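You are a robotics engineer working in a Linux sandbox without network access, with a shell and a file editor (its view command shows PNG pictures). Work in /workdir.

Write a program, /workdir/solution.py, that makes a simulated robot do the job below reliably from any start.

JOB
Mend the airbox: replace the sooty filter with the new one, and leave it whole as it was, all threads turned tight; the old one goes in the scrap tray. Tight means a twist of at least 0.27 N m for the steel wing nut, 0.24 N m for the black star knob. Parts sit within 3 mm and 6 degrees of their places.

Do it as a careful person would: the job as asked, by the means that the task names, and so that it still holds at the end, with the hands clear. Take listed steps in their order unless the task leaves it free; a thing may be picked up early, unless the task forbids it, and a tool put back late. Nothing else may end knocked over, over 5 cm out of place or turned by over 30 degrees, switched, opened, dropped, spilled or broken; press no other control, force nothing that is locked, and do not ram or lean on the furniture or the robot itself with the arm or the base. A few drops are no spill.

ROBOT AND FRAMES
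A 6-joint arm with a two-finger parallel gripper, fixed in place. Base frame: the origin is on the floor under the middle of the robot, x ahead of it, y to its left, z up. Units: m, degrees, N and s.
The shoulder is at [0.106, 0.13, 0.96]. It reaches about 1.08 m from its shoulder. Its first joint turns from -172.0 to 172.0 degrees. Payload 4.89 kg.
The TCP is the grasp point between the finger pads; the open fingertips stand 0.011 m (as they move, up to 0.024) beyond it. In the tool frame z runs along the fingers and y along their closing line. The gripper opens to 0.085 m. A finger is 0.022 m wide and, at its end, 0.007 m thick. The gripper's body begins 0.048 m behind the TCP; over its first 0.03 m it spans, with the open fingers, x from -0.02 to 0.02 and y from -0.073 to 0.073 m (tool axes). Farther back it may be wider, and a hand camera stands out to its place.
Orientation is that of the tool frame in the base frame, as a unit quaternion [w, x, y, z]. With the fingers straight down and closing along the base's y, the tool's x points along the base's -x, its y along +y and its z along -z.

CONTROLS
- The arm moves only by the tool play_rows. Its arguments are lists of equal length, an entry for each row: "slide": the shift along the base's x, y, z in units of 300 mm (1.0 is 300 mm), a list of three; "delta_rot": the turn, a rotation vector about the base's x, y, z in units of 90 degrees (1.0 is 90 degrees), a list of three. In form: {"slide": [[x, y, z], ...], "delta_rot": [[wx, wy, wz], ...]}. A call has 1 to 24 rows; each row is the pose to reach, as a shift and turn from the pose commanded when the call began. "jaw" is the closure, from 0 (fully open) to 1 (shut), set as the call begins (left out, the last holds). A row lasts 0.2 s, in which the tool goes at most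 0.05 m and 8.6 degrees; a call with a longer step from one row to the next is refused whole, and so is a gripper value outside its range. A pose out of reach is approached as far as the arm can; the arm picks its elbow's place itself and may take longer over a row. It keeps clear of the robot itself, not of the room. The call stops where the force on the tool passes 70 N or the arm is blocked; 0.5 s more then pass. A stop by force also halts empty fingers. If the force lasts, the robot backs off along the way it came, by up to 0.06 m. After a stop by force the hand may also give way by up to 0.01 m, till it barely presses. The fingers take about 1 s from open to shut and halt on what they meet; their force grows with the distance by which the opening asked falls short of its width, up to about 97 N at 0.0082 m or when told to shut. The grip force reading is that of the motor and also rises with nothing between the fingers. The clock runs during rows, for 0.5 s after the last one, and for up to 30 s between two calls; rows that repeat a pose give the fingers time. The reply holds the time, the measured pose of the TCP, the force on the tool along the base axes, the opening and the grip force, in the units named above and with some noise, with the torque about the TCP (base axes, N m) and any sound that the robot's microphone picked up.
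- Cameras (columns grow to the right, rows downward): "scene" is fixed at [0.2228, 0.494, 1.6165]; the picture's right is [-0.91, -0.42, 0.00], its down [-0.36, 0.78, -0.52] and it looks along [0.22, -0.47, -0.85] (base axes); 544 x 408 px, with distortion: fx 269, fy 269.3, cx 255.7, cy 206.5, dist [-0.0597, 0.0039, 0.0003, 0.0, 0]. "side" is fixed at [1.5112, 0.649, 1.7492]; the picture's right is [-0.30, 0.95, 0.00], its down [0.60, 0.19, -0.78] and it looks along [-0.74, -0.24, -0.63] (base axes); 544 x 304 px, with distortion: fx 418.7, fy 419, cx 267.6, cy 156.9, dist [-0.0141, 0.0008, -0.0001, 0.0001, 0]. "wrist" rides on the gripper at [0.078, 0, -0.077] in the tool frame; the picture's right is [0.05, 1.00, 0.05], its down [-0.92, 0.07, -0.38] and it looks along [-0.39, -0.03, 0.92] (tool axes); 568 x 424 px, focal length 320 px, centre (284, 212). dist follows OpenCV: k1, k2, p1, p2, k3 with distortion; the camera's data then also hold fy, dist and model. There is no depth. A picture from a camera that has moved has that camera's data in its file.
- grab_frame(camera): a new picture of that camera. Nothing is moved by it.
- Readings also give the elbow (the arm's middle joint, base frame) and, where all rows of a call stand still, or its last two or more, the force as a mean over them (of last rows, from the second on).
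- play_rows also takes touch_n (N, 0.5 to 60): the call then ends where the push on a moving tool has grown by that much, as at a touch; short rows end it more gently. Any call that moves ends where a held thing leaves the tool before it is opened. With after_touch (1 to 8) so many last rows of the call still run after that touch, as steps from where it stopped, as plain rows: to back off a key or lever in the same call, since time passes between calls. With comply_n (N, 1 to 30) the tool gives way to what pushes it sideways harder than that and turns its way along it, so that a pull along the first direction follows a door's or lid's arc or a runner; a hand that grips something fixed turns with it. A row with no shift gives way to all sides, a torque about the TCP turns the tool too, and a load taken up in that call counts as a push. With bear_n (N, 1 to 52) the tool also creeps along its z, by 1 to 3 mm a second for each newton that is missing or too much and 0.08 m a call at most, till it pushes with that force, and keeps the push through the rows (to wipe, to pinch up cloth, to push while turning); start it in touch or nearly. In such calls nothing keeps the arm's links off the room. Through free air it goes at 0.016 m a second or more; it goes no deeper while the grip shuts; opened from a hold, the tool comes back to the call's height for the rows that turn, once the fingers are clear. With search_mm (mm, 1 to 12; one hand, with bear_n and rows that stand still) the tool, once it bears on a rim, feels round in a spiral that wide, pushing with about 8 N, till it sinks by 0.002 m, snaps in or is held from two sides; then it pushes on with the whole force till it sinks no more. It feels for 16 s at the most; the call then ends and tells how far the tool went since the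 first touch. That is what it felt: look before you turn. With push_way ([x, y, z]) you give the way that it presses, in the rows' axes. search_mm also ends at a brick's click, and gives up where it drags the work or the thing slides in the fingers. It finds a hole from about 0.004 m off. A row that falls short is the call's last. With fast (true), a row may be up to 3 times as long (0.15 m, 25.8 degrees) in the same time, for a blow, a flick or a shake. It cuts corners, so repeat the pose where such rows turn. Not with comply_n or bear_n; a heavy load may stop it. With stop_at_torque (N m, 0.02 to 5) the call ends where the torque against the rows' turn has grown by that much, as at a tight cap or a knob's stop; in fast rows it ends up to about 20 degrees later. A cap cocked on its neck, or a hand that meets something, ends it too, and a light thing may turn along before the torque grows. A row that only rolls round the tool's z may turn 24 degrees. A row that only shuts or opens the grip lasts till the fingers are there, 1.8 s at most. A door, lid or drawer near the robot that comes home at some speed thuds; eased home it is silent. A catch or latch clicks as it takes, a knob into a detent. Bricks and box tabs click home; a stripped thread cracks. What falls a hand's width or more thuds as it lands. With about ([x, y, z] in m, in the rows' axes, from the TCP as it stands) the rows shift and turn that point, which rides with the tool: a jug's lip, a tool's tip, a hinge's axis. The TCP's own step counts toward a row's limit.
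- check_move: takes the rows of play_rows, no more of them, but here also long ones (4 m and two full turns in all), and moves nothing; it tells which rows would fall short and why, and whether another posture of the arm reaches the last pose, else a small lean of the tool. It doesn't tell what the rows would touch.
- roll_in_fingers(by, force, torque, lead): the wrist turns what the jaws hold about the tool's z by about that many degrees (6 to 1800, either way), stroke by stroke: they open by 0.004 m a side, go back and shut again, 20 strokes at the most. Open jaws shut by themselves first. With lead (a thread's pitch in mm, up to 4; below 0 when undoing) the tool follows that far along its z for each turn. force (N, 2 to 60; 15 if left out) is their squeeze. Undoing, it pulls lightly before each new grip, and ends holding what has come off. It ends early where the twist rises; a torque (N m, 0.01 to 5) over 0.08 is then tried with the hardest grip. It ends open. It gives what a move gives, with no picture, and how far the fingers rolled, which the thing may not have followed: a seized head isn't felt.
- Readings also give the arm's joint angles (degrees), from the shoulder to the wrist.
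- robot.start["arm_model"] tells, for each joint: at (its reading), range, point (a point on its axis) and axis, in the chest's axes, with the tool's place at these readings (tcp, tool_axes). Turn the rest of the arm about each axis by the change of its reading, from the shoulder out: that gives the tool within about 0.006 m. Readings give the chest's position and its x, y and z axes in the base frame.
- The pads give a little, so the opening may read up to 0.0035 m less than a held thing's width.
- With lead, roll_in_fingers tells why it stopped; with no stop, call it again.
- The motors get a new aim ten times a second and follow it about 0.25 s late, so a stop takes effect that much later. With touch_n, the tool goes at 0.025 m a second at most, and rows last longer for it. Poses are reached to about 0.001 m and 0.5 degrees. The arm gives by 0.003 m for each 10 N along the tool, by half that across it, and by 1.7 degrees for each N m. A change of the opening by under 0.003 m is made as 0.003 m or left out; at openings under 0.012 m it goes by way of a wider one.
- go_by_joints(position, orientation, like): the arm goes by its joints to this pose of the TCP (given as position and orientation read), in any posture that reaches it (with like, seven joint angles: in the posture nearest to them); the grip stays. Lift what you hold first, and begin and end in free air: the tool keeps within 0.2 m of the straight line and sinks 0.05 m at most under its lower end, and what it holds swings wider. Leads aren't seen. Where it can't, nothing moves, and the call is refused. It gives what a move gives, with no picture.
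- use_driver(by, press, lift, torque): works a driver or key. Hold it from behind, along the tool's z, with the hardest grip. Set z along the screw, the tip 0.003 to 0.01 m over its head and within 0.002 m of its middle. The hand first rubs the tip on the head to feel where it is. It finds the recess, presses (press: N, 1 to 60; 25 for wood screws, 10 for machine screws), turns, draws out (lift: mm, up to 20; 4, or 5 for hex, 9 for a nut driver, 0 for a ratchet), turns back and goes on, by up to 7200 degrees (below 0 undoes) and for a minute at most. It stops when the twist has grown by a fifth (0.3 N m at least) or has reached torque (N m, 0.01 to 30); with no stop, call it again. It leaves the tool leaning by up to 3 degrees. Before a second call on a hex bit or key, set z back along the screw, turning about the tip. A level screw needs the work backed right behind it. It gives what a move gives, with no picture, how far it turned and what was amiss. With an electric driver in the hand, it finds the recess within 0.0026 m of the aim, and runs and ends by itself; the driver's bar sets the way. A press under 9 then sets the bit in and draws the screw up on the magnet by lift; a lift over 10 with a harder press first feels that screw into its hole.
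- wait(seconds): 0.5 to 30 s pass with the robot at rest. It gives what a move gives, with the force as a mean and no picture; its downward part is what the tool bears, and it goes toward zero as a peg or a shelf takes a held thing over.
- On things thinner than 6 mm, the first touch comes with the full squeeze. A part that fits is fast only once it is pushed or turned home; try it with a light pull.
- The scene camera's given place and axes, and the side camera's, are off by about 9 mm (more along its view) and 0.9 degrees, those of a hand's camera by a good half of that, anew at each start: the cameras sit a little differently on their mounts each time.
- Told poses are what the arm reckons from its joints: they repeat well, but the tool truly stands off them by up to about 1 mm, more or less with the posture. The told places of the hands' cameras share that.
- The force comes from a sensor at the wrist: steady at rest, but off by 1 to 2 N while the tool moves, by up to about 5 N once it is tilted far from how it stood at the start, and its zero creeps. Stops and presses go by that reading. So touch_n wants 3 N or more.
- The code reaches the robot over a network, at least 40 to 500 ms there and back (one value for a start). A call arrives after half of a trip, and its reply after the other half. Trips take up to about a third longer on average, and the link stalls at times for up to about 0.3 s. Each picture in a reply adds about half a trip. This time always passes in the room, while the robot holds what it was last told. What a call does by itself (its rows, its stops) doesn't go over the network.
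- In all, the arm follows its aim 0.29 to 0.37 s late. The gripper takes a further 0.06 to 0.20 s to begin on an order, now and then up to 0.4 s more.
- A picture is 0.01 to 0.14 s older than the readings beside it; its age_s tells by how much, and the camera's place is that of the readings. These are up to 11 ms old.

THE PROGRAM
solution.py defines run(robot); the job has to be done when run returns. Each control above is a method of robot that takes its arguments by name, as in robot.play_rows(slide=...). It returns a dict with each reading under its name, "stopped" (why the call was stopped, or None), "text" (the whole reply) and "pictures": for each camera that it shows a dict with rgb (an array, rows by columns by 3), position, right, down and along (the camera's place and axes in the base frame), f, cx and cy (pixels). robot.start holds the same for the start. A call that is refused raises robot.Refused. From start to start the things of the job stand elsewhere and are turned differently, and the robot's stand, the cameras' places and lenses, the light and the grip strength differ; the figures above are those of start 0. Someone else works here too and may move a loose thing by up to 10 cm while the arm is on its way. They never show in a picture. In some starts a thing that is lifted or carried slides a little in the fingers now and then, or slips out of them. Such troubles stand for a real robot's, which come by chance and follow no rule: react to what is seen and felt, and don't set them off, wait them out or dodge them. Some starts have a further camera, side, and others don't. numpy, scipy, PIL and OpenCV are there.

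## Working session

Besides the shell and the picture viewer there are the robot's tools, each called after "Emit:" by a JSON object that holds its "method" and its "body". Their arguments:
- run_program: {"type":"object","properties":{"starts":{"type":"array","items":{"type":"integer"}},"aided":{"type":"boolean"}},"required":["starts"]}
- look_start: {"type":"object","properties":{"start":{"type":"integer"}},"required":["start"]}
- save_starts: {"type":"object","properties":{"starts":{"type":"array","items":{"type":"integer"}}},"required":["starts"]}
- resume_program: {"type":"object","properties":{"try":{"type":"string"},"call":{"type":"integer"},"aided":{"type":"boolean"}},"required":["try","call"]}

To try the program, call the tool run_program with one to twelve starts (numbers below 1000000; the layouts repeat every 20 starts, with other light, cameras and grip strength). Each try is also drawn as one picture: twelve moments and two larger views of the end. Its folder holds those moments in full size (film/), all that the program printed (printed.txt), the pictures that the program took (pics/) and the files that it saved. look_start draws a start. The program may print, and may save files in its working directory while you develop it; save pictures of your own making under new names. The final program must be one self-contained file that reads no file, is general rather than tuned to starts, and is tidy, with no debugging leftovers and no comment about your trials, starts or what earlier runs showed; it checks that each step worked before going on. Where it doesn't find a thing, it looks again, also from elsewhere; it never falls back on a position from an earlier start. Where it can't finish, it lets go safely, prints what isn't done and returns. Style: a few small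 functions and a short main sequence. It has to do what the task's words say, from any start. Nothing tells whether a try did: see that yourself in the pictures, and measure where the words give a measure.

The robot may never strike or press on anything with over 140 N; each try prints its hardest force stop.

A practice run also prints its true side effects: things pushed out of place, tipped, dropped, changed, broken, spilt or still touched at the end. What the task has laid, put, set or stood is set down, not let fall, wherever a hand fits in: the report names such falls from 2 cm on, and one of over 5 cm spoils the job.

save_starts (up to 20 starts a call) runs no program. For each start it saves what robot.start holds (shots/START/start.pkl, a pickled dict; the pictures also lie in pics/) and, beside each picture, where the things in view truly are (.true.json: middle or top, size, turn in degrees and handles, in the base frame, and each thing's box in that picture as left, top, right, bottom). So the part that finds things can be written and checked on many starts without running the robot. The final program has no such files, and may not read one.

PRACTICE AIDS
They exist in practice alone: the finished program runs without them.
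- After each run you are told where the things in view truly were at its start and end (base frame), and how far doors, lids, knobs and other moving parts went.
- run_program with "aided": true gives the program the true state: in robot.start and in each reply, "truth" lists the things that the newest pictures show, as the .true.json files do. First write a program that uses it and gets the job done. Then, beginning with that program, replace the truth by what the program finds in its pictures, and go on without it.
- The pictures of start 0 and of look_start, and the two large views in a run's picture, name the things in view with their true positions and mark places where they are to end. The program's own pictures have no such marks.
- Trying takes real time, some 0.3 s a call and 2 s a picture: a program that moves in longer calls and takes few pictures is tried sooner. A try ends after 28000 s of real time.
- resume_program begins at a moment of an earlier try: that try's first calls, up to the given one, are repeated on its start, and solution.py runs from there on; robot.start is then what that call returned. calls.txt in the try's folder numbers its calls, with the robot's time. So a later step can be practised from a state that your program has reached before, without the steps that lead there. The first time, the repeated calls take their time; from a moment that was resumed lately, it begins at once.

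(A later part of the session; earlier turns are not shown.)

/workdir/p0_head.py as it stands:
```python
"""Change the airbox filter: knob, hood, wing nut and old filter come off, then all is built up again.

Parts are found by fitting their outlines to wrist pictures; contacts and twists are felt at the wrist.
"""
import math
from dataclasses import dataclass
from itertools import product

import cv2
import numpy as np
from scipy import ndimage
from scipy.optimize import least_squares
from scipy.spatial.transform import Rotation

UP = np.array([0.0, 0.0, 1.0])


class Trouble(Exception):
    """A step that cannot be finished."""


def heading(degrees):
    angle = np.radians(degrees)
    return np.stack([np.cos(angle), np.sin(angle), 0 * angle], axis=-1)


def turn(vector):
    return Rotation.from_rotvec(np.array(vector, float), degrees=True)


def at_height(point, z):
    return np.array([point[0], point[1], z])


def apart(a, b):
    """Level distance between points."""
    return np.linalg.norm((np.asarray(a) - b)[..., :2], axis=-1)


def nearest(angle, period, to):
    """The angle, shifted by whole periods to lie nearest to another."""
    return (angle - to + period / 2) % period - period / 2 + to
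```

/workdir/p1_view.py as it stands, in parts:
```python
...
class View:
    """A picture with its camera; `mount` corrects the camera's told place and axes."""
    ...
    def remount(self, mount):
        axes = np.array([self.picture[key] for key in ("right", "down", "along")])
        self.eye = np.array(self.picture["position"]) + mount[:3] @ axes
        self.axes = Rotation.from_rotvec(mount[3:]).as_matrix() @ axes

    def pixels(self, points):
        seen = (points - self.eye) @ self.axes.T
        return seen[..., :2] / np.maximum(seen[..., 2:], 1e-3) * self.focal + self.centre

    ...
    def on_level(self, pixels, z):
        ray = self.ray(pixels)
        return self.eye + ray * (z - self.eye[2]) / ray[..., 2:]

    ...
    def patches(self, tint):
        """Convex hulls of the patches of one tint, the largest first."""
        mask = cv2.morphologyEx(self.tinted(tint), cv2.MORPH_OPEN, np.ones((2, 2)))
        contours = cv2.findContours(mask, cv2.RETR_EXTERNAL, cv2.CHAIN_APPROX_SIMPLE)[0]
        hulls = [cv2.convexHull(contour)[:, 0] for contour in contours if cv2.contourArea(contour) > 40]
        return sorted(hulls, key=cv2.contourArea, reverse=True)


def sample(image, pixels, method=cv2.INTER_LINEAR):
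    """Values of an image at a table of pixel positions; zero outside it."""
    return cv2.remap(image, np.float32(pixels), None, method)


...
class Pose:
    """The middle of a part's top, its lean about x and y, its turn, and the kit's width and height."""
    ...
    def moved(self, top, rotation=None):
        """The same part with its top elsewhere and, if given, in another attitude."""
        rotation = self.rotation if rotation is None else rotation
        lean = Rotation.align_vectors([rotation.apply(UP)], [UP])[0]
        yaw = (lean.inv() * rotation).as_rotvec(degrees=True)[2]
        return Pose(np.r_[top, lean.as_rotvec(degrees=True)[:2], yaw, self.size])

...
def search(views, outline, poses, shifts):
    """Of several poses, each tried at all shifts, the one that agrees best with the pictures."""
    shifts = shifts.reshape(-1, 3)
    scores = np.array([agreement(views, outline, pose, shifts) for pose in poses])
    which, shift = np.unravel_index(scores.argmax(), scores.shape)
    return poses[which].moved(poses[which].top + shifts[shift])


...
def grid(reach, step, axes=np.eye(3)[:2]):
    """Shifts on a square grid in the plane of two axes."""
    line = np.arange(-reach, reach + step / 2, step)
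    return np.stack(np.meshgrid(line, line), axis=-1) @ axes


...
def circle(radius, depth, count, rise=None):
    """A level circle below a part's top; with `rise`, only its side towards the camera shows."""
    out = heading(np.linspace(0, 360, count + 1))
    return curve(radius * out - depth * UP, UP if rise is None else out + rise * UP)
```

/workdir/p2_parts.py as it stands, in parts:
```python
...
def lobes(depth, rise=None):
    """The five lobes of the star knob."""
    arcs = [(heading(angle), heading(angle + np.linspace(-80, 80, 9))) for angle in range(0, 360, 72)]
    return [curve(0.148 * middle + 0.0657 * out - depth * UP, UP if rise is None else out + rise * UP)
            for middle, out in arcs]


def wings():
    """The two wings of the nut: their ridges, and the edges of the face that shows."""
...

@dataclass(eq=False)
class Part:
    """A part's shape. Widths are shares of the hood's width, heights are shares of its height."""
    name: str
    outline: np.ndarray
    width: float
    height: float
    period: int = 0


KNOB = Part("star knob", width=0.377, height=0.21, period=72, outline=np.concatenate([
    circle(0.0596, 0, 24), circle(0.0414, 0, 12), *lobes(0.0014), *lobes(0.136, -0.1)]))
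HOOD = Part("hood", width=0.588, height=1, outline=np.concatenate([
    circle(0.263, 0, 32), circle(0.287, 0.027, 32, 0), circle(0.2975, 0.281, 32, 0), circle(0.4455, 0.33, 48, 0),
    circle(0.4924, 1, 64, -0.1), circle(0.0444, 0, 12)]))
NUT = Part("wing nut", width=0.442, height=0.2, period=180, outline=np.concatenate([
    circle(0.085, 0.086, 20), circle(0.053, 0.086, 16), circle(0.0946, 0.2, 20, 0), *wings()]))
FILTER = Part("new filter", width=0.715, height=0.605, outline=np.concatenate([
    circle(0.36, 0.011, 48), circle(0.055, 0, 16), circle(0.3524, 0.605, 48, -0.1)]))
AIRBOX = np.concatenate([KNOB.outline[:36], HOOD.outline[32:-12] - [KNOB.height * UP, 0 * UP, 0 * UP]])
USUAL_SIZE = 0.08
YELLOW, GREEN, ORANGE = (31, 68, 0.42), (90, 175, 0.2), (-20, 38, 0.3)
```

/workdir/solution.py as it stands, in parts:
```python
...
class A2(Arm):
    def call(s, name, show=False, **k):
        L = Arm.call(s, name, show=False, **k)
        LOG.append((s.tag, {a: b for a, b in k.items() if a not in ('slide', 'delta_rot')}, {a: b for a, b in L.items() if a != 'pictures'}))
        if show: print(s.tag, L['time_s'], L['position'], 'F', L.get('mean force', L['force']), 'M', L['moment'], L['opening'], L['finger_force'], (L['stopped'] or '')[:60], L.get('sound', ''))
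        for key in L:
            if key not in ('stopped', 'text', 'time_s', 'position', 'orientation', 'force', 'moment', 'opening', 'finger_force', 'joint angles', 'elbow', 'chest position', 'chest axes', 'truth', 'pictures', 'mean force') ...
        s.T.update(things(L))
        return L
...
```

```bash
cd /workdir && python3 - <<'E'
s=open('p0_head.py').read()
s=s.replace('''def heading(degrees):''','''class Lost(Trouble):
    """A part is not in the fingers, or not on the stud, where it should be."""


def heading(degrees):''').replace('''def turn(vector):''','''def bearing(vector):
    return math.degrees(math.atan2(vector[1], vector[0]))


def turn(vector):''').replace("from dataclasses import dataclass\n","from contextlib import suppress\nfrom dataclasses import dataclass, replace\n")
open('p0_head.py','w').write(s)
s=open('p2_parts.py').read()
s=s[:s.index("@dataclass(eq=False)")]+'''@dataclass(eq=False)
class Part:
    """A part's shape, in shares of the hood's width (across) and of the hood's height (up and down)."""
    name: str
    outline: np.ndarray
    width: float  # between the fingers
    height: float
    depth: float  # of the fingertips below its top
    level: float  # of its top above the hood's top, when fitted
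    entered: float  # above its seat, at most, once the stud is in its hole
    likeness: float  # the agreement that tells it from other things on the bench
    period: int = 0  # degrees of turn after which a threaded part looks the same
    tight: float = 0  # N m

    def turns(self, pose):
        return [pose.upright(yaw=pose.yaw + angle) for angle in range(0, self.period or 1, 9)]


KNOB = Part("star knob", np.concatenate([circle(0.0596, 0, 24), circle(0.0414, 0, 12), *lobes(0), *lobes(0.136, -0.1)]),
            width=0.377, height=0.21, depth=0.18, level=0.21, entered=0.113, likeness=0.62, period=72, tight=0.24)
HOOD_SIDE = np.concatenate([circle(0.287, 0.027, 32, 0), circle(0.2975, 0.281, 32, 0), circle(0.4455, 0.33, 48, 0),
                            circle(0.4924, 1, 64, -0.1)])
HOOD = Part("hood", np.concatenate([circle(0.263, 0, 32), circle(0.0444, 0, 12), HOOD_SIDE]),
            width=0.588, height=1, depth=0.23, level=0, entered=0.025, likeness=0.68)
NUT = Part("wing nut", np.concatenate([circle(0.085, 0.086, 20), circle(0.053, 0.086, 16), circle(0.0946, 0.2, 20, 0),
                                       *wings()]),
           width=0.442, height=0.2, depth=0.17, level=-0.2, entered=0.25, likeness=0.62, period=180, tight=0.27)
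NEW = Part("new filter", np.concatenate([circle(0.36, 0.011, 48), circle(0.055, 0, 16), circle(0.352, 0.605, 48, -0.1)]),
           width=0.715, height=0.605, depth=0.22, level=-0.4, entered=0.08, likeness=0.72)
OLD = replace(NEW, name="sooty filter", likeness=0.6)
AIRBOX = np.concatenate([KNOB.outline[:36], HOOD_SIDE - [KNOB.height * UP, 0 * UP, 0 * UP]])
STUD_LEVEL, HUB_WIDTH = 0.14, 0.195
USUAL_SIZE = 0.08  # m; the first guess at the hood's width and height
YELLOW, GREEN = (31, 68, 0.42), (90, 175, 0.2)  # first hue, last hue, least saturation
'''
open('p2_parts.py','w').write(s)
E
cat > p3_hand.py <<'E'


# ---------------------------------------------------------------- the hand

SHOULDER = np.array([0.06, 0.0, 0.96])
PALM = 0.046  # free room behind the TCP
# Balls (x, y, z, radius) that cover the camera, the knuckles and the fingers of the upright hand.
HAND_SHAPE = np.array([[-0.085, 0, 0.075, 0.035], [0, -0.05, 0.06, 0.025], [0, 0.05, 0.06, 0.025],
                       [0, -0.035, -0.008, 0.014], [0, 0.035, -0.008, 0.014]])


def attitude(yaw, lean=0):
    """The hand's turn from pointing straight down; with a lean, the fingers point away from its camera."""
    return turn(yaw * UP) * turn([0, -lean, 0])


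def fingertips(opening):
    """How far the fingertips stand beyond the TCP."""
    return 0.024 - 0.013 * ((opening - 0.012) / 0.073) ** 2


def in_reach(place, yaw, lean):
    back = attitude(yaw, lean).apply(UP)
    wrist = place + 0.242 * back - SHOULDER
    out = math.sqrt(max(0, wrist[:2] @ wrist[:2] - 0.134 ** 2))
    return math.hypot(out - 0.1 * back[2], wrist[2] + 0.1 * back @ heading(bearing(wrist))) < 0.8


class Hand:
    """Moves of the gripper. Those that may end early return whether they went the whole way."""

    def __init__(self, robot):
        self.robot, self.reading, self.mount = robot, robot.start, np.zeros(6)

    place = property(lambda self: np.array(self.reading["position"]))
    rotation = property(lambda self: Rotation.from_quat(np.roll(self.reading["orientation"], -1)) * turn([0, 180, 0]))
    middle = property(lambda self: self.reading["joint angles"][0], doc="The yaw in the middle of the wrist's range.")
    yaw = property(lambda self: nearest(bearing(self.rotation.apply([1, 0, 0])), 360, self.middle))
    lift = property(lambda self: self.reading.get("mean force", self.reading["force"])[2])
    twist = property(lambda self: self.reading["moment"][2])

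    def look(self):
        return View(self.robot.grab_frame(camera="wrist")["pictures"]["wrist"], self.mount)

    def move(self, shift=0 * UP, spin=0 * UP, step=0.04, angle=8, rest=1, **options):
        """Shift and turn evenly, in rows of at most `step` and `angle`, then rest for some rows."""
        count = max(1, math.ceil(np.linalg.norm(shift) / step), math.ceil(np.linalg.norm(spin) / angle))
        shares, done = np.minimum(np.arange(1, count + rest + 1) / count, 1), 0
        for rows in np.array_split(shares, math.ceil(len(shares) / 24)):
            self.reading = self.robot.play_rows(slide=np.outer(rows - done, shift / 0.3).tolist(),
                                                delta_rot=np.outer(rows - done, spin / 90).tolist(), **options)
            if self.reading["stopped"] or "out of reach" in self.reading["text"]:
                return False
            done = rows[-1]
        return True

    def roll(self, yaw, angle=22, **options):
        upright = self.rotation.apply(UP)[2] > math.cos(math.radians(1))
        return self.move(spin=(yaw - self.yaw) * UP, angle=angle if upright else min(angle, 8), **options)

    def go(self, place, yaw, lean=0, **options):
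        if abs(yaw - self.yaw) > 120:
            self.roll(yaw)
        spin = (attitude(yaw, lean) * self.rotation.inv()).as_rotvec(degrees=True)
        return self.move(place - self.place, spin, **options)

    def feel_down(self, most, step=0.002):
        """Sink until something is touched; tells whether anything was."""
        return not self.move(-most * UP, step=step, touch_n=5)

    def grip(self, opening):
        self.move(rest=0, jaw=float(np.clip(1 - opening / 0.085, 0, 1)))
E
cat > p4_find.py <<'E'


# ---------------------------------------------------------------- finding the airbox

def bench_bearings(robot):
    """Directions within reach in which the fixed camera shows something like the tray or the hood."""
    view = View(robot.grab_frame(camera="scene")["pictures"]["scene"])
    for tint, size in ((GREEN, 2 * USUAL_SIZE), (YELLOW, 1.25 * USUAL_SIZE)):
        for hull in view.patches(tint)[:4]:
            middle, radius = cv2.minEnclosingCircle(hull)
            place = view.eye + view.ray(middle) * size * view.focal / (2 * radius)
            if np.linalg.norm(place - SHOULDER) < 1.4 and abs(bearing(place) - bearing(robot.start["position"])) < 75:
                yield bearing(place)


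def spot_airbox(view):
    """The pose of the knob on the closed airbox, were that of the usual width, or None."""
    for hull in view.patches(YELLOW)[:8]:
        ray = view.ray(cv2.minAreaRect(hull)[0])
        ray *= USUAL_SIZE * view.focal * math.sqrt(0.85 * np.linalg.norm(ray) / cv2.contourArea(hull))
        guesses = [Pose(np.r_[view.eye + far * ray + 0.7 * height * UP, 0, 0, 0, USUAL_SIZE, height])
                   for far, height in product(np.geomspace(0.72, 1.4, 13), USUAL_SIZE * np.linspace(0.8, 1.3, 6))]
        pose = fit([view], AIRBOX, search([view], AIRBOX, guesses, grid(0.024, 0.001)), [0.01] * 3 + [0] * 4 + [0.005])
        if agreement([view], AIRBOX, pose) > 0.66:
            return pose
    return None


def sight_airbox(hand):
    """Two pictures of the airbox, from afar and from above, each with the pose that it suggests."""
    height = hand.place[2] + 0.05
    for distance in (0.42, 0.5, 0.36):
        for yaw in bench_bearings(hand.robot):
            hand.go(at_height(distance * heading(yaw), height), yaw)
            afar = hand.look()
            if first := spot_airbox(afar):
                hand.go(first.top + 0.16 * UP, yaw)
                above = hand.look()
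                if second := spot_airbox(above):
                    return [(afar, first), (above, second)]
    raise Trouble("the airbox is nowhere to be seen")


def adjust_camera(hand, marks, top, felt=None):
    """Correct the camera's mount so that all its marks of the knob's top meet in one point, and return that."""
    def misfit(values):
        for view, _ in marks:
            view.remount(values[:6])
        return np.concatenate([values[:3] * 40, values[3:6] * 20, [0 if felt is None else (values[8] - felt) * 2000]] + [
            (view.pixels(values[6:]) - mark) * 0.15 / np.linalg.norm(view.eye - top) for view, mark in marks])

    values = least_squares(misfit, np.r_[hand.mount, top], x_scale=0.001).x
    if np.abs(misfit(values)).max() > 4:
        raise Trouble("the pictures of the knob do not agree")
    hand.mount = values[:6]
    return values[6:]


def mark_knob(hand, knob, height, yaw):
    """A picture from over the knob, with the pixel of the middle of its top."""
    for higher in (0, 0.015, 0.03):
        hand.go(knob.top + (height + higher) * UP, hand.middle + yaw)
        view = hand.look()
        seen = search([view], KNOB.outline, KNOB.turns(knob), grid(0.03, 0.0006))
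        seen = fit([view], KNOB.outline, seen, [0.005, 0.005, 0.005, 0, 0, 5, 0, 0])
        if agreement([view], KNOB.outline, seen) > 0.5:
            return view, view.pixels(seen.top)
    raise Trouble("the knob is not to be seen from close by")


def feel_top(hand, top):
    """The height at which the shut fingers touch a top."""
    hand.grip(0)
    hand.go(top + (fingertips(0) + 0.025) * UP, hand.middle)
    touched = hand.feel_down(0.05, step=0.0015)
    felt = hand.place[2] - fingertips(0)
    hand.move(0.02 * UP)
    hand.grip(0.085)
    if not touched:
        raise Trouble("the knob is not felt where it is seen")
    return felt


def measure_hood(hand):
    """The hood's pose and size, with the pictures from all round that gave them."""
    sights = sight_airbox(hand)
    marks = [(view, view.pixels(pose.top)) for view, pose in sights]
    view, rough = sights[-1]
    top = adjust_camera(hand, marks, rough.top)
    knob = Pose(np.r_[top, 0, 0, 0, rough.size * (view.eye - top)[2] / (view.eye - rough.top)[2]])
    for yaw in (0, 120, -120):
        marks.append(mark_knob(hand, knob, 0.05, yaw))
        knob = knob.moved(adjust_camera(hand, marks, knob.top))
    felt = feel_top(hand, knob.top)
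    knob = knob.moved(adjust_camera(hand, marks, knob.top, felt))
    marks += [mark_knob(hand, knob, 0.012, yaw) for yaw in (-90, 90)]
    top = adjust_camera(hand, marks, knob.top, felt)
    views = [view for view, _ in marks[1:]]
    hood = knob.moved(top - KNOB.height * knob.size[1] * UP)
    return fit(views, HOOD_SIDE, hood, [0, 0, 0.002, 0, 0, 0, 0.004, 0.004]), views


def engine_bearing(views, foot):
    """The direction from the stud to the engine, which hides the paler bench on that side."""
    ring = np.multiply.outer(np.linspace(0.055, 0.105, 12), heading(np.arange(0, 360, 3)))
    light = np.ma.masked_equal([sample(view.rgb, view.pixels(foot + ring)).min(2) for view in views], 0)
    light = np.ma.median(light, axis=0)
    return bearing(ring[light < np.ma.median(light)].mean(0))
E
cat > p5_job.py <<'E'


# ---------------------------------------------------------------- the work

TRIES = 4
STROKES = 30
WIND_UP, FOLLOW_THROUGH = 145, 110  # degrees from the middle of the wrist's range to a stroke's start and end


class Job:
    """What is known of the workplace, and the moves that change it."""

    def __init__(self, hand):
        self.hand = hand
        self.held = self.in_hand = self.tray = None
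        self.poses = {}

    def survey(self):
        hood, views = measure_hood(self.hand)
        self.axis, (self.wide, self.tall) = hood.top, hood.size
        self.seats = {part: hood.moved(hood.top + part.level * self.tall * UP) for part in (KNOB, HOOD, NUT, OLD)}
        self.poses = dict(self.seats)
        self.summit = self.seats[KNOB].top[2]
        self.stud_top = hood.top[2] + STUD_LEVEL * self.tall
        self.bench = hood.top[2] - 1.72 * self.tall  # by the engine's build, until the bench is touched
        self.rear = nearest(engine_bearing(views, at_height(self.axis, self.bench)), 360, self.hand.middle)
        self.yaws = self.hand.middle + np.array([-130, 130])
        self.find(NEW)

    # ------------------------------------------------------------ getting about

    def clear_height(self):
        """The TCP's height at which the hand and its load pass over everything."""
        hang = self.held.height * self.tall - self.in_hand.top[2] if self.held else 0
        return self.summit + 0.025 + max(hang, 0.025)

    def travel(self, place, yaw, lean=0):
        hand, high = self.hand, self.clear_height()
        stops = [place]
        if apart(place, hand.place) > 0.02:
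            if hand.place[2] < high - 0.003:
                hand.move((high - hand.place[2]) * UP)
            if place[2] < high:
                stops.insert(0, at_height(place, high))
        for stop in stops:
            arrived = hand.go(stop, yaw, lean)
            self.check_grip()
            if not arrived:
                raise Trouble("the arm cannot get where it has to")

    def elbow_room(self, part, place, yaw, lean):
        """The least gap between the hand and the things round it, taken as upright cylinders."""
        things = [(pose.top, other.outline[:, 0, :2].max() * self.wide)
                  for other, pose in self.poses.items() if other is not part]
        things += [(self.axis + 0.075 * heading(self.rear + angle), 0.04) for angle in (-50, 0, 50)]
        things += [(at_height(self.axis, self.stud_top), self.wide / 2)]
        things += [] if self.tray is None or part is OLD else [(self.tray + 0.03 * UP, 0.075)]
        balls = place + attitude(yaw, lean).apply(HAND_SHAPE[:, :3])
        return min((np.maximum(apart(balls, top) - radius, balls[:, 2] - top[2]) - HAND_SHAPE[:, 3]).min()
                   for top, radius in things)

    def best_way(self, part, top, yaws, upright=0):
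        """The yaw and lean in which the hand reaches a part on the bench with the most room."""
        ways = [(yaw, lean) for yaw, lean in product(yaws, upright + np.arange(0, 40, 5))
                if self.yaws[0] <= yaw <= self.yaws[1] and in_reach(top, yaw, lean)
                and in_reach(at_height(top, self.summit + 0.035 + part.height * self.tall), yaw, lean)]
        if not ways:
            raise Trouble(f"the place of the {part.name} is out of reach")
        return max(ways, key=lambda way: min(self.elbow_room(part, top, *way), 0.02)
                   - 2e-5 * abs(way[0] - self.rear) - 4e-4 * way[1])

    # ------------------------------------------------------------ looking

    def look_over(self, point, height):
        yaw = bearing(point)
        place = at_height(point - 0.04 * heading(yaw), self.summit + height)
        while not in_reach(place, yaw, 0):
            place -= 0.01 * heading(yaw)
        self.travel(place, yaw)
        if not self.held:
            self.hand.grip(0.085)
        return self.hand.look()

    def look_around(self, first=None):
        """Pictures of the bench from one place after another."""
        points = [self.axis + 0.16 * heading(self.rear + angle) for angle in (230, 180, 130, 270, 90)]
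        for point in points if first is None else [first, *points]:
            yield self.look_over(point, 0.1)

    def on_bench(self, part, view, middles, reach):
        """The part's pose if the picture shows it standing within reach of one of these points."""
        known = self.poses.get(part, self.seats[OLD])
        step = 1.3 * (view.eye[2] - self.bench - part.height * self.tall) / view.focal
        found = []
        for middle in middles:
            guess = known.upright(at_height(middle, self.bench + part.height * self.tall))
            if np.all(np.abs(view.pixels(guess.top) - view.centre) < view.centre + 20):
                pose = search([view], part.outline, part.turns(guess), grid(reach, step))
                pose = fit([view], part.outline, pose, [0.003, 0.003, 0.002, 0, 0, 5 * bool(part.period), 0, 0])
                if all(np.linalg.norm(pose.top - taken.top) > 0.025
                       for other, taken in self.poses.items() if other is not part):
                    found.append((agreement([view], part.outline, pose), pose))
        score, pose = max(found, key=lambda each: each[0], default=(0, None))
        return pose if score > part.likeness else None

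    def find(self, part):
        """Search the bench for a part, beginning where it was last."""
        for view in self.look_around(self.poses[part].top if part in self.poses else None):
            if pose := self.on_bench(part, view, self.hand.place + grid(0.24, 0.08).reshape(-1, 3), 0.04):
                self.poses[part] = pose
                return
        raise Trouble(f"the {part.name} is nowhere to be seen")

    def on_stud(self, part):
        """The pose of a part on the stud, seen from where the hand is."""
        views, seat = [self.hand.look()], self.seats[part]
        lifts = np.outer(np.arange(-0.006, self.stud_top + part.height * self.tall - seat.top[2], 0.0004), UP)
        if part.period:
            guesses, doubt = part.turns(seat), [0, 0, 0.002, 0, 0, 5, 0, 0]
        else:
            guesses = [seat.moved(seat.top, turn(tip) * seat.rotation) for tip in grid(3, 3).reshape(-1, 3)]
            doubt = [0.001, 0.001, 0.002, 3, 3, 0, 0, 0]
        pose = fit(views, part.outline, search(views, part.outline, guesses, lifts), doubt)
        if agreement(views, part.outline, pose) < (0.3 if part is NUT else 0.45):
            raise Lost(f"the {part.name} is not on the stud")
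        self.poses[part] = pose
        return pose

    def free_spot(self, part):
        """A bare place on the bench, near the airbox and well away from things and edges."""
        view = self.look_over(self.axis - 0.1 * heading(bearing(self.axis)) - 0.07 * heading(self.rear), 0.2)
        cells = at_height(self.axis, self.bench) + grid(0.32, 0.002)
        distance, behind = apart(cells, self.axis), (cells - self.axis) @ heading(self.rear)
        shade = np.log(cv2.GaussianBlur(sample(view.rgb, view.pixels(cells)), (0, 0), 0.8) + 8)
        shade -= np.median(shade[(np.abs(distance - 0.13) < 0.04) & (behind < 0)].mean(1))
        tone = shade - shade.mean(2, keepdims=True)
        tone -= np.median(tone[(np.abs(distance - 0.13) < 0.04) & (behind < 0)], axis=0)
        bare = ((np.linalg.norm(tone, axis=2) < 0.065) & (shade.mean(2) > -0.8) & (distance > 0.07) & (distance < 0.31)
                & (behind < 0.12) & (cv2.morphologyEx(shade, cv2.MORPH_GRADIENT, np.ones((3, 3))).max(2) < 0.2))
        for pose in self.poses.values():
            bare &= apart(cells, pose.top) > 0.05
        room = cv2.distanceTransform(np.uint8(bare), cv2.DIST_L2, 5) * 0.002
        best = np.unravel_index(np.argmax(np.minimum(room, 0.075) - 0.08 * distance - 0.04 * apart(cells, SHOULDER)),
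                                room.shape)
        if room[best] < part.outline[:, 0, :2].max() * self.wide + 0.005:
            raise Trouble(f"there is no room on the bench for the {part.name}")
        return cells[best]

    def tray_spot(self, _):
        """The middle of the scrap tray's floor, once two looks agree on it."""
        around = self.look_around()
        for _ in range(5):
            view = next(around) if self.tray is None else self.look_over(self.tray, 0.12)
            before, self.tray = self.tray, None
            for hull in view.patches(GREEN)[:1]:
                middle, sides, _ = cv2.minAreaRect(np.float32(view.on_level(hull, self.bench + 0.017)[:, :2]))
                if 0.06 < max(sides) < 0.25:
                    self.tray = at_height(middle, self.bench + 0.004)
                    if before is not None and apart(before, self.tray) < 0.008 and min(sides) > OLD.width * self.wide:
                        return self.tray
        raise Trouble("the scrap tray is nowhere to be seen")

    # ------------------------------------------------------------ holding

    def grip_place(self, part, top):
        """Where the TCP has to be to grip a part, leaving room for the stud under the palm."""
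        above = fingertips(part.width * self.wide) - part.depth * self.tall
        return top + max(above, (STUD_LEVEL - part.level) * self.tall - PALM) * UP

    def check_grip(self):
        part, hand = self.held, self.hand
        if part:
            self.poses[part] = self.in_hand.moved(hand.place + hand.rotation.apply(self.in_hand.top),
                                                  hand.rotation * self.in_hand.rotation)
            if hand.reading["finger_force"] < 4 or hand.reading["opening"] < part.width * self.wide - 0.0035:
                self.held = None
                raise Lost(f"the {part.name} is not in the fingers")

    def hold(self, part, pose):
        """Note that a part in this pose goes with the hand from now on."""
        back = self.hand.rotation.inv()
        self.held, self.in_hand = part, pose.moved(back.apply(pose.top - self.hand.place), back * pose.rotation)
        self.check_grip()

    def see_held(self):
        """Measure anew how the held part sits in the fingers."""
        self.check_grip()
        part, views, (ahead, across, back) = self.held, [self.hand.look()], self.hand.rotation.as_matrix().T
        pose = self.poses[part]
        guesses = [pose.moved(pose.top, turn(angle * across) * pose.rotation) for angle in range(-15, 16, 5)]
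        pose = search(views, part.outline, guesses, grid(0.012, 0.0005, np.array([ahead / 2, back])))
        pose = fit(views, part.outline, pose, [0.002, 0.002, 0.002, 3, 3, 3 * bool(part.period), 0, 0])
        if agreement(views, part.outline, pose) > 0.4:
            self.hold(part, pose)
        return self.poses[part]

    def upright_lean(self):
        """The hand's lean in which the held part stands upright."""
        lean = self.in_hand.values[4]
        return lean if abs(lean) > 1.5 else 0

    def carry(self, top, yaw, lean):
        self.travel(top - attitude(yaw, lean).apply(self.in_hand.top), yaw, lean)

    def release(self, part):
        self.held = None
        self.hand.grip(part.width * self.wide + 0.013)

    def grasp(self, part, yaw, lean=0):
        pose = self.poses[part]
        self.hand.grip(part.width * self.wide + 0.016)
        if not self.hand.go(self.grip_place(part, pose.top), yaw, lean, step=0.004, touch_n=6):
            if np.linalg.norm(self.hand.place - self.grip_place(part, pose.top)) > 0.005:
                raise Lost(f"the fingers do not get round the {part.name}")
            self.hand.move(0.002 * UP)
        self.hand.grip(0 if part.period else part.width * self.wide - 0.005)
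        self.hold(part, pose)

    def pick_up(self, part):
        """Grip a part on the bench as soon as a look from just above shows it under the fingers."""
        for _ in range(2 * TRIES):
            pose = self.poses[part]
            step = {KNOB: 36, NUT: 180}.get(part, 15)
            yaw, lean = self.best_way(part, pose.top, pose.yaw + np.arange(-720, 720, step))
            self.travel(pose.top + 0.045 * UP, yaw, lean)
            self.hand.grip(0.085)
            seen = self.on_bench(part, self.hand.look(), [pose.top], 0.02)
            if seen is None:
                self.find(part)
                continue
            self.poses[part] = seen
            if apart(seen.top, pose.top) < 0.003:
                return self.grasp(part, nearest(seen.yaw, step, yaw), lean)
        raise Trouble(f"the {part.name} does not stay where it is seen")

    def set_down(self, part, spot):
        """Stand the held part on a spot and let go; it stays in the hand if the spot does not bear it."""
        yaw, lean = self.best_way(part, spot + part.height * self.tall * UP, self.rear + np.arange(-360, 360, 15),
                                  self.upright_lean())
        self.carry(spot + (part.height * self.tall + 0.045) * UP, yaw, lean)
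        self.see_held()
        touched = self.hand.feel_down(0.03, step=0.004) or self.hand.feel_down(0.035)
        self.check_grip()
        lowest = min(self.poses[part].top[2] - part.height * self.tall,
                     self.hand.place[2] - fingertips(part.width * self.wide))
        if not touched or lowest > spot[2] + 0.012:
            return False
        if part is KNOB:
            self.bench = lowest
        self.release(part)
        self.hand.move(0.045 * UP)
        return True

    # ------------------------------------------------------------ threads

    def wind_up(self, part, way, flat=False):
        """Set the open fingers round a part on the stud for a stroke: on its tips, or on the wings' flat sides."""
        hand, pose, step = self.hand, self.poses[part], 36 if part is KNOB else 180
        yaw = nearest(pose.yaw + 90 * flat, step, hand.middle - way * (WIND_UP - step / 2))
        hand.roll(yaw)
        hand.go(self.grip_place(part, pose.top) + 0.002 * flat * UP, yaw, rest=3)

    def unscrew(self, part):
        """Turn a part off its thread, until it follows a light pull."""
        hand = self.hand
        self.release(part)
        if part is NUT:
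            self.wind_up(part, 1, flat=True)
            hand.grip(0)
            hand.roll(hand.yaw + 100, angle=8)
        for _ in range(STROKES):
            self.release(part)
            pose = self.on_stud(part)
            self.wind_up(part, 1)
            idle = hand.lift
            hand.grip(0)
            self.hold(part, pose)
            hand.roll(hand.middle + FOLLOW_THROUGH)
            hand.move(0.003 * UP, rest=4)
            if hand.lift > idle - 2.5 and hand.move(0.012 * UP, step=0.002, touch_n=6):
                return
        raise Trouble(f"the {part.name} does not come off its thread")

    def draw_tight(self, part, idle):
        """Turn on in small steps until the twist is well over the one asked; tells whether it got there."""
        self.hand.grip(0)
        twists = [0]
        for _ in range(24):
            self.hand.move(spin=-2 * UP, angle=1, rest=0)
            twists = sorted([*twists, self.hand.twist - idle])
            if twists[-1] > 1.5 * part.tight and twists[-2] > 1.25 * part.tight:
                return True
        return False

    def screw_on(self, part):
        """Run a part down its thread, slowly for the last of the way, and draw it tight."""
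        hand = self.hand
        for _ in range(STROKES):
            self.release(part)
            near = self.on_stud(part).top[2] < self.seats[part].top[2] + 0.028 * self.tall
            flat = near and part is NUT
            self.wind_up(part, -1, flat)
            idle = hand.twist
            hand.grip(HUB_WIDTH * self.wide + 0.002 if flat else part.width * self.wide - 0.006)
            hand.move(-0.001 * UP, rest=0)
            free = hand.roll(hand.middle - FOLLOW_THROUGH, 4 if near else 22, stop_at_torque=0.09 if near else 0.15)
            if near and not free and self.draw_tight(part, idle):
                return
        raise Lost(f"the {part.name} does not draw tight")

    # ------------------------------------------------------------ the steps

    def over_stud(self, part):
        """Look at a part on the stud from above, with the hand open."""
        self.travel(self.seats[part].top + 0.045 * UP, np.clip(self.rear, *self.yaws))
        self.hand.grip(0.085)
        return self.on_stud(part)

    def take(self, part):
        """Get a part into the hand, from the stud or from the bench, and lift it clear."""
        fitted = None
        if apart(self.poses[part].top, self.axis) < 0.03:
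            with suppress(Lost):
                fitted = self.over_stud(part)
        if fitted is None:
            if apart(self.poses[part].top, self.axis) < 0.1 or self.poses[part].top[2] > self.bench + 1.2 * part.height * self.tall + 0.005:
                self.find(part)
            self.pick_up(part)
        elif part.period:
            self.unscrew(part)
        else:
            self.grasp(part, self.hand.yaw)
        self.hand.move((self.clear_height() - self.hand.place[2]) * UP, step=0.02)
        self.see_held()

    def slip_on(self, part):
        """Lower the held part over the stud, as far as it goes without turning."""
        hand, seat = self.hand, self.seats[part]
        above = at_height(self.axis, self.stud_top + part.height * self.tall + 0.012)
        yaw = {HOOD: nearest(seat.yaw - self.in_hand.yaw, 360, self.yaws.mean()), NEW: self.rear}.get(part, math.inf)
        yaw = np.clip(yaw, *self.yaws)
        for _ in range(TRIES):
            self.carry(above, yaw, self.upright_lean())
            self.see_held()
            self.carry(above - 0.006 * UP, yaw, self.upright_lean())
            for searches in range(3):
                if searches:
                    hand.move(rest=3, bear_n=8, search_mm=4)
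                    hand.move(0.003 * UP)
                    self.check_grip()
                hand.feel_down(self.poses[part].top[2] - seat.top[2] + 0.006, step=0.003)
                if self.see_held().top[2] < seat.top[2] + part.entered * self.tall:
                    return
            hand.move((above - self.poses[part].top) * UP, step=0.02)
        raise Trouble(f"the {part.name} does not go over the stud")

    def remove(self, part, find_spot):
        """Take a part off the airbox and set it down on the spot that `find_spot` gives."""
        self.seats[part] = self.seats[part].upright(at_height(self.axis, self.over_stud(part).top[2]))
        self.seats[NEW] = self.seats[OLD]
        for _ in range(TRIES):
            spot = find_spot(part)
            with suppress(Lost):
                if not self.held:
                    self.take(part)
                if self.set_down(part, spot):
                    self.hand.grip(0.085)
                    if pose := self.on_bench(part, self.hand.look(), [spot], 0.025):
                        self.poses[part] = pose
                        return
        raise Trouble(f"the {part.name} does not get to its spot")

    def refit(self, part):
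        """Put a part on the airbox, tighten it if it has a thread, and see that it sits as the first did."""
        seat = self.seats[part]
        for _ in range(TRIES):
            with suppress(Lost):
                self.take(part)
                self.slip_on(part)
                if part.period:
                    if abs(self.upright_lean()) < 4:
                        self.hand.roll(self.hand.middle - FOLLOW_THROUGH, stop_at_torque=0.15)
                    self.screw_on(part)
                self.release(part)
                self.hand.move(0.04 * UP)
                pose = self.over_stud(part)
                if pose.top[2] < seat.top[2] + 0.002 and apart(pose.top, seat.top) < 0.0025 and pose.lean < 2.5:
                    return
        raise Trouble(f"the {part.name} does not sit on its seat")

    def back_off(self):
        """Put down whatever is held and lift the open hand clear."""
        with suppress(Trouble):
            for _ in range(TRIES):
                if self.held:
                    self.set_down(self.held, self.free_spot(self.held))
        if self.held:
            self.hand.feel_down(self.hand.place[2] - self.bench, step=0.004)
        self.hand.grip(self.hand.reading["opening"] + 0.02)
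        if self.poses:
            self.hand.move(max(0, self.summit + 0.12 - self.hand.place[2]) * UP)


def run(robot):
    job = Job(Hand(robot))
    steps = {
        "find the airbox and the new filter": job.survey,
        "take off the star knob": lambda: job.remove(KNOB, job.free_spot),
        "take off the hood": lambda: job.remove(HOOD, job.free_spot),
        "take off the wing nut": lambda: job.remove(NUT, job.free_spot),
        "put the sooty filter in the scrap tray": lambda: job.remove(OLD, job.tray_spot),
        "fit the new filter": lambda: job.refit(NEW),
        "fit and tighten the wing nut": lambda: job.refit(NUT),
        "fit the hood": lambda: job.refit(HOOD),
        "fit and tighten the star knob": lambda: job.refit(KNOB),
    }
    try:
        for name in list(steps):
            steps[name]()
            del steps[name]
        print("The airbox is mended.")
    except (Trouble, robot.Refused) as trouble:
        print(f"Stopped: {trouble}. Not done: {'; '.join(steps)}.")
    job.back_off()
E
cat > trace.py <<'E'


# ======== development layer (not part of the final program) ========
import pickle as _pk, traceback as _tb, time as _time
_LOG = []; _T = {}; _OUT = []; _D = [0]; _H = [None]; _N = [0]
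_NAMES = {'star knob': 'black star knob', 'hood': 'yellow airbox hood', 'wing nut': 'steel wing nut', 'new filter': 'new filter', 'sooty filter': 'sooty filter'}
def _f(x):
    if isinstance(x, Part): return x.name
    if isinstance(x, Pose): return 'P[%.1f %.1f %.1f|%.1f %.1f y%.0f]' % (*(x.top * 1000), *x.values[3:6])
    if isinstance(x, np.ndarray): return str(np.round(x, 4).tolist()) if x.size < 9 else '..'
    if isinstance(x, (float, np.floating)): return '%.4g' % x
    if isinstance(x, tuple): return '(' + ','.join(map(_f, x)) + ')'
    if x is None or isinstance(x, (bool, int, str, np.integer, np.bool_)): return str(x)
    return '.'
def _say(s): _OUT.append('%4d %5.0f %s%s' % (_N[0], _H[0].reading['time_s'], ' ' * _D[0], s))
class _Spy:
    def __init__(s, r): s.r = r; s.start = r.start; s.Refused = r.Refused
    def __getattr__(s, name):
        def call(**k):
            L = getattr(s.r, name)(**k); _N[0] += 1
            if name == 'grab_frame':
                _T.clear(); _T.update({t['name']: t for t in L.get('truth', [])})
                _pk.dump(dict(L, mount=_H[0].mount, state={a: b for a, b in _H[0].reading.items() if a != 'pictures'}), open('snap_%04d.pkl' % _N[0], 'wb'))
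            else:
                _LOG.append((_N[0], {a: (b[-1] + [len(b)] if a in ('slide', 'delta_rot') else b) for a, b in k.items()}, {a: b for a, b in L.items() if a not in ('pictures', 'truth')}))
                if L['stopped'] and 'as much as was asked' not in L['stopped']: _say('STOP ' + L['stopped'][:110])
                if 'out of reach' in L['text']: _say('REACH')
                for line in L['text'].split('\n'):
                    if any(w in line.lower() for w in ('sound', 'heard', 'thud', 'crack')): _say('SOUND ' + line[:100])
            return L
        return call
_ag = agreement; _A = [0]
def agreement(v, o, p, shifts=np.zeros((1, 3))):
    s = _ag(v, o, p, shifts)
    if len(s) == 1: _A[0] = max(_A[0], float(s[0]))
    return s
def _wrap(fn, name, brief):
    def w(*a, **k):
        head = name + ' ' + ' '.join(_f(x) for x in a if not isinstance(x, (Job, Hand))); _A[0] = 0
        part = next((x for x in a if isinstance(x, Part)), a[0].held if a and isinstance(a[0], Job) else None)
        if not brief: _say(head)
        _D[0] += 1; n0 = len(_LOG)
        try: r = fn(*a, **k)
        except Exception as e: _D[0] -= 1; _say('%s !! %r %.2f' % (name, e, _A[0])); raise
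        _D[0] -= 1; extra = ' a=%.2f' % _A[0] if _A[0] else ''
        t = _T.get(_NAMES[part.name]) if part else None
        if isinstance(r, Pose) and t: extra += ' err %s tilt %s' % (np.round((r.top - np.r_[t['centre'][:2], t['foot_top_z'][1]]) * 1000, 1).tolist(), t['tilt'])
        if name == 'see_held': extra += ' in ' + _f(a[0].in_hand) + ' F%.0f' % _H[0].reading['finger_force']
        if name == 'draw_tight': extra += ' ' + ' '.join('%.0f' % (100 * (L['moment'][2] - a[2])) for _, _, L in _LOG[n0:]) + ' open %s F%.0f' % (_H[0].reading['opening'], _H[0].reading['finger_force'])
        if name == 'survey': extra += ' size %.4f %.4f rear %.0f bench %.4f mount %s' % (a[0].wide, a[0].tall, a[0].rear, a[0].bench, _f(_H[0].mount))
        if brief or r is not None or name == 'survey': _say((head if brief else name) + ' -> ' + _f(r) + extra)
        return r
    return w
for _n in 'survey find pick_up set_down unscrew screw_on slip_on remove refit back_off stand_up'.split():
    if hasattr(Job, _n): setattr(Job, _n, _wrap(getattr(Job, _n), _n, False))
for _n in 'best_way on_bench on_stud free_spot tray_spot see_held draw_tight grasp'.split(): setattr(Job, _n, _wrap(getattr(Job, _n), _n, True))
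for _n in 'spot_airbox adjust_camera feel_top measure_hood'.split(): globals()[_n] = _wrap(globals()[_n], _n, True)
_hi = Hand.__init__
def _init(s, r): _hi(s, r); _H[0] = s
Hand.__init__ = _init
_run = run
def run(robot):
    try: _run(_Spy(robot))
    except Exception: print(_tb.format_exc()[-900:])
    finally:
        open('trace.txt', 'w').write('\n'.join(_OUT) + '\n'); _pk.dump(_LOG, open('log.pkl', 'wb'))
E
cat > mk.sh <<'E'
#!/bin/sh
# mk.sh dev | final
cd /workdir; cat p[0-9]_*.py > solution.py; [ "$1" = dev ] && cat trace.py >> solution.py; python3 -c "import solution"; wc -l solution.py
E
chmod +x mk.sh; mv trace.py devtrace.py; sed -i 's/cat trace.py/cat devtrace.py/' mk.sh; ./mk.sh dev
df -h /workdir | tail -1; python3 --version
```

```text
936 solution.py
/dev/vda        252G  2.1G   80G   3% /
Python 3.13.15
```

Emit:
{"method": "run_program", "body": {"starts": [3,1], "aided": true}}

```text
start 3: the program ran to its end; ended at 1137 s after 563 calls; force stops 0; side effects: none; picture: runs/014_start3/film.png
truly, at the start (base frame, m): new filter middle [0.669, 0.396, 0.705], turned -86.0 degrees; yellow airbox hood middle [0.426, 0.424, 0.782], turned 45.0 degrees; black star knob middle [0.426, 0.424, 0.832], turned -9.0 degrees; scrap top [0.592, 0.58, 0.684], turned 57.0 degrees
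truly, at the end (base frame, m): new filter middle [0.427, 0.424, 0.765], turned -81.0 degrees; yellow airbox hood middle [0.427, 0.424, 0.782], turned 45.0 degrees; black star knob middle [0.426, 0.424, 0.831], turned 7.0 degrees; sooty filter middle [0.595, 0.583, 0.709], turned 45.0 degrees; scrap top [0.592, 0.58, 0.684], turned 57.0 degrees; airbox leaflet middle [0.272, 0.635, 0.81], turned 36.0 degrees; scrap tray middle [0.592, 0.58, 0.696], turned 57.0 degrees
The airbox is mended.

start 1: the program ran to its end; ended at 250 s after 156 calls; force stops 2, the hardest at 73 N; side effects: none; picture: runs/014_start1/film.png
truly, at the start (base frame, m): new filter middle [0.711, 0.496, 0.749], turned -71.0 degrees; yellow airbox hood middle [0.555, 0.468, 0.825], turned 43.0 degrees; black star knob middle [0.555, 0.468, 0.876], turned 40.0 degrees; scrap top [0.672, 0.67, 0.729], turned 37.0 degrees
truly, at the end (base frame, m): new filter middle [0.711, 0.496, 0.749], turned -71.0 degrees; yellow airbox hood middle [0.567, 0.32, 0.766], turned 43.0 degrees; steel wing nut middle [0.555, 0.468, 0.842], turned 53.0 degrees; black star knob middle [0.439, 0.35, 0.733], turned -53.0 degrees; sooty filter middle [0.555, 0.468, 0.809], turned 43.0 degrees; scrap top [0.672, 0.67, 0.729], turned 37.0 degrees; airbox leaflet middle [0.424, 0.698, 0.844], turned 42.0 degrees; scrap tray middle [0.672, 0.67, 0.74], turned 37.0 degrees
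truly, parts that move: door lever turns from 0 (shut) to 40 (open) degrees: -0 at the start, -0 to -0 on the way, -0 at the end
Stopped: the arm cannot get where it has to. Not done: take off the wing nut; put the sooty filter in the scrap tray; fit the new filter; fit and tighten the wing nut; fit the hood; fit and tighten the star knob.
```

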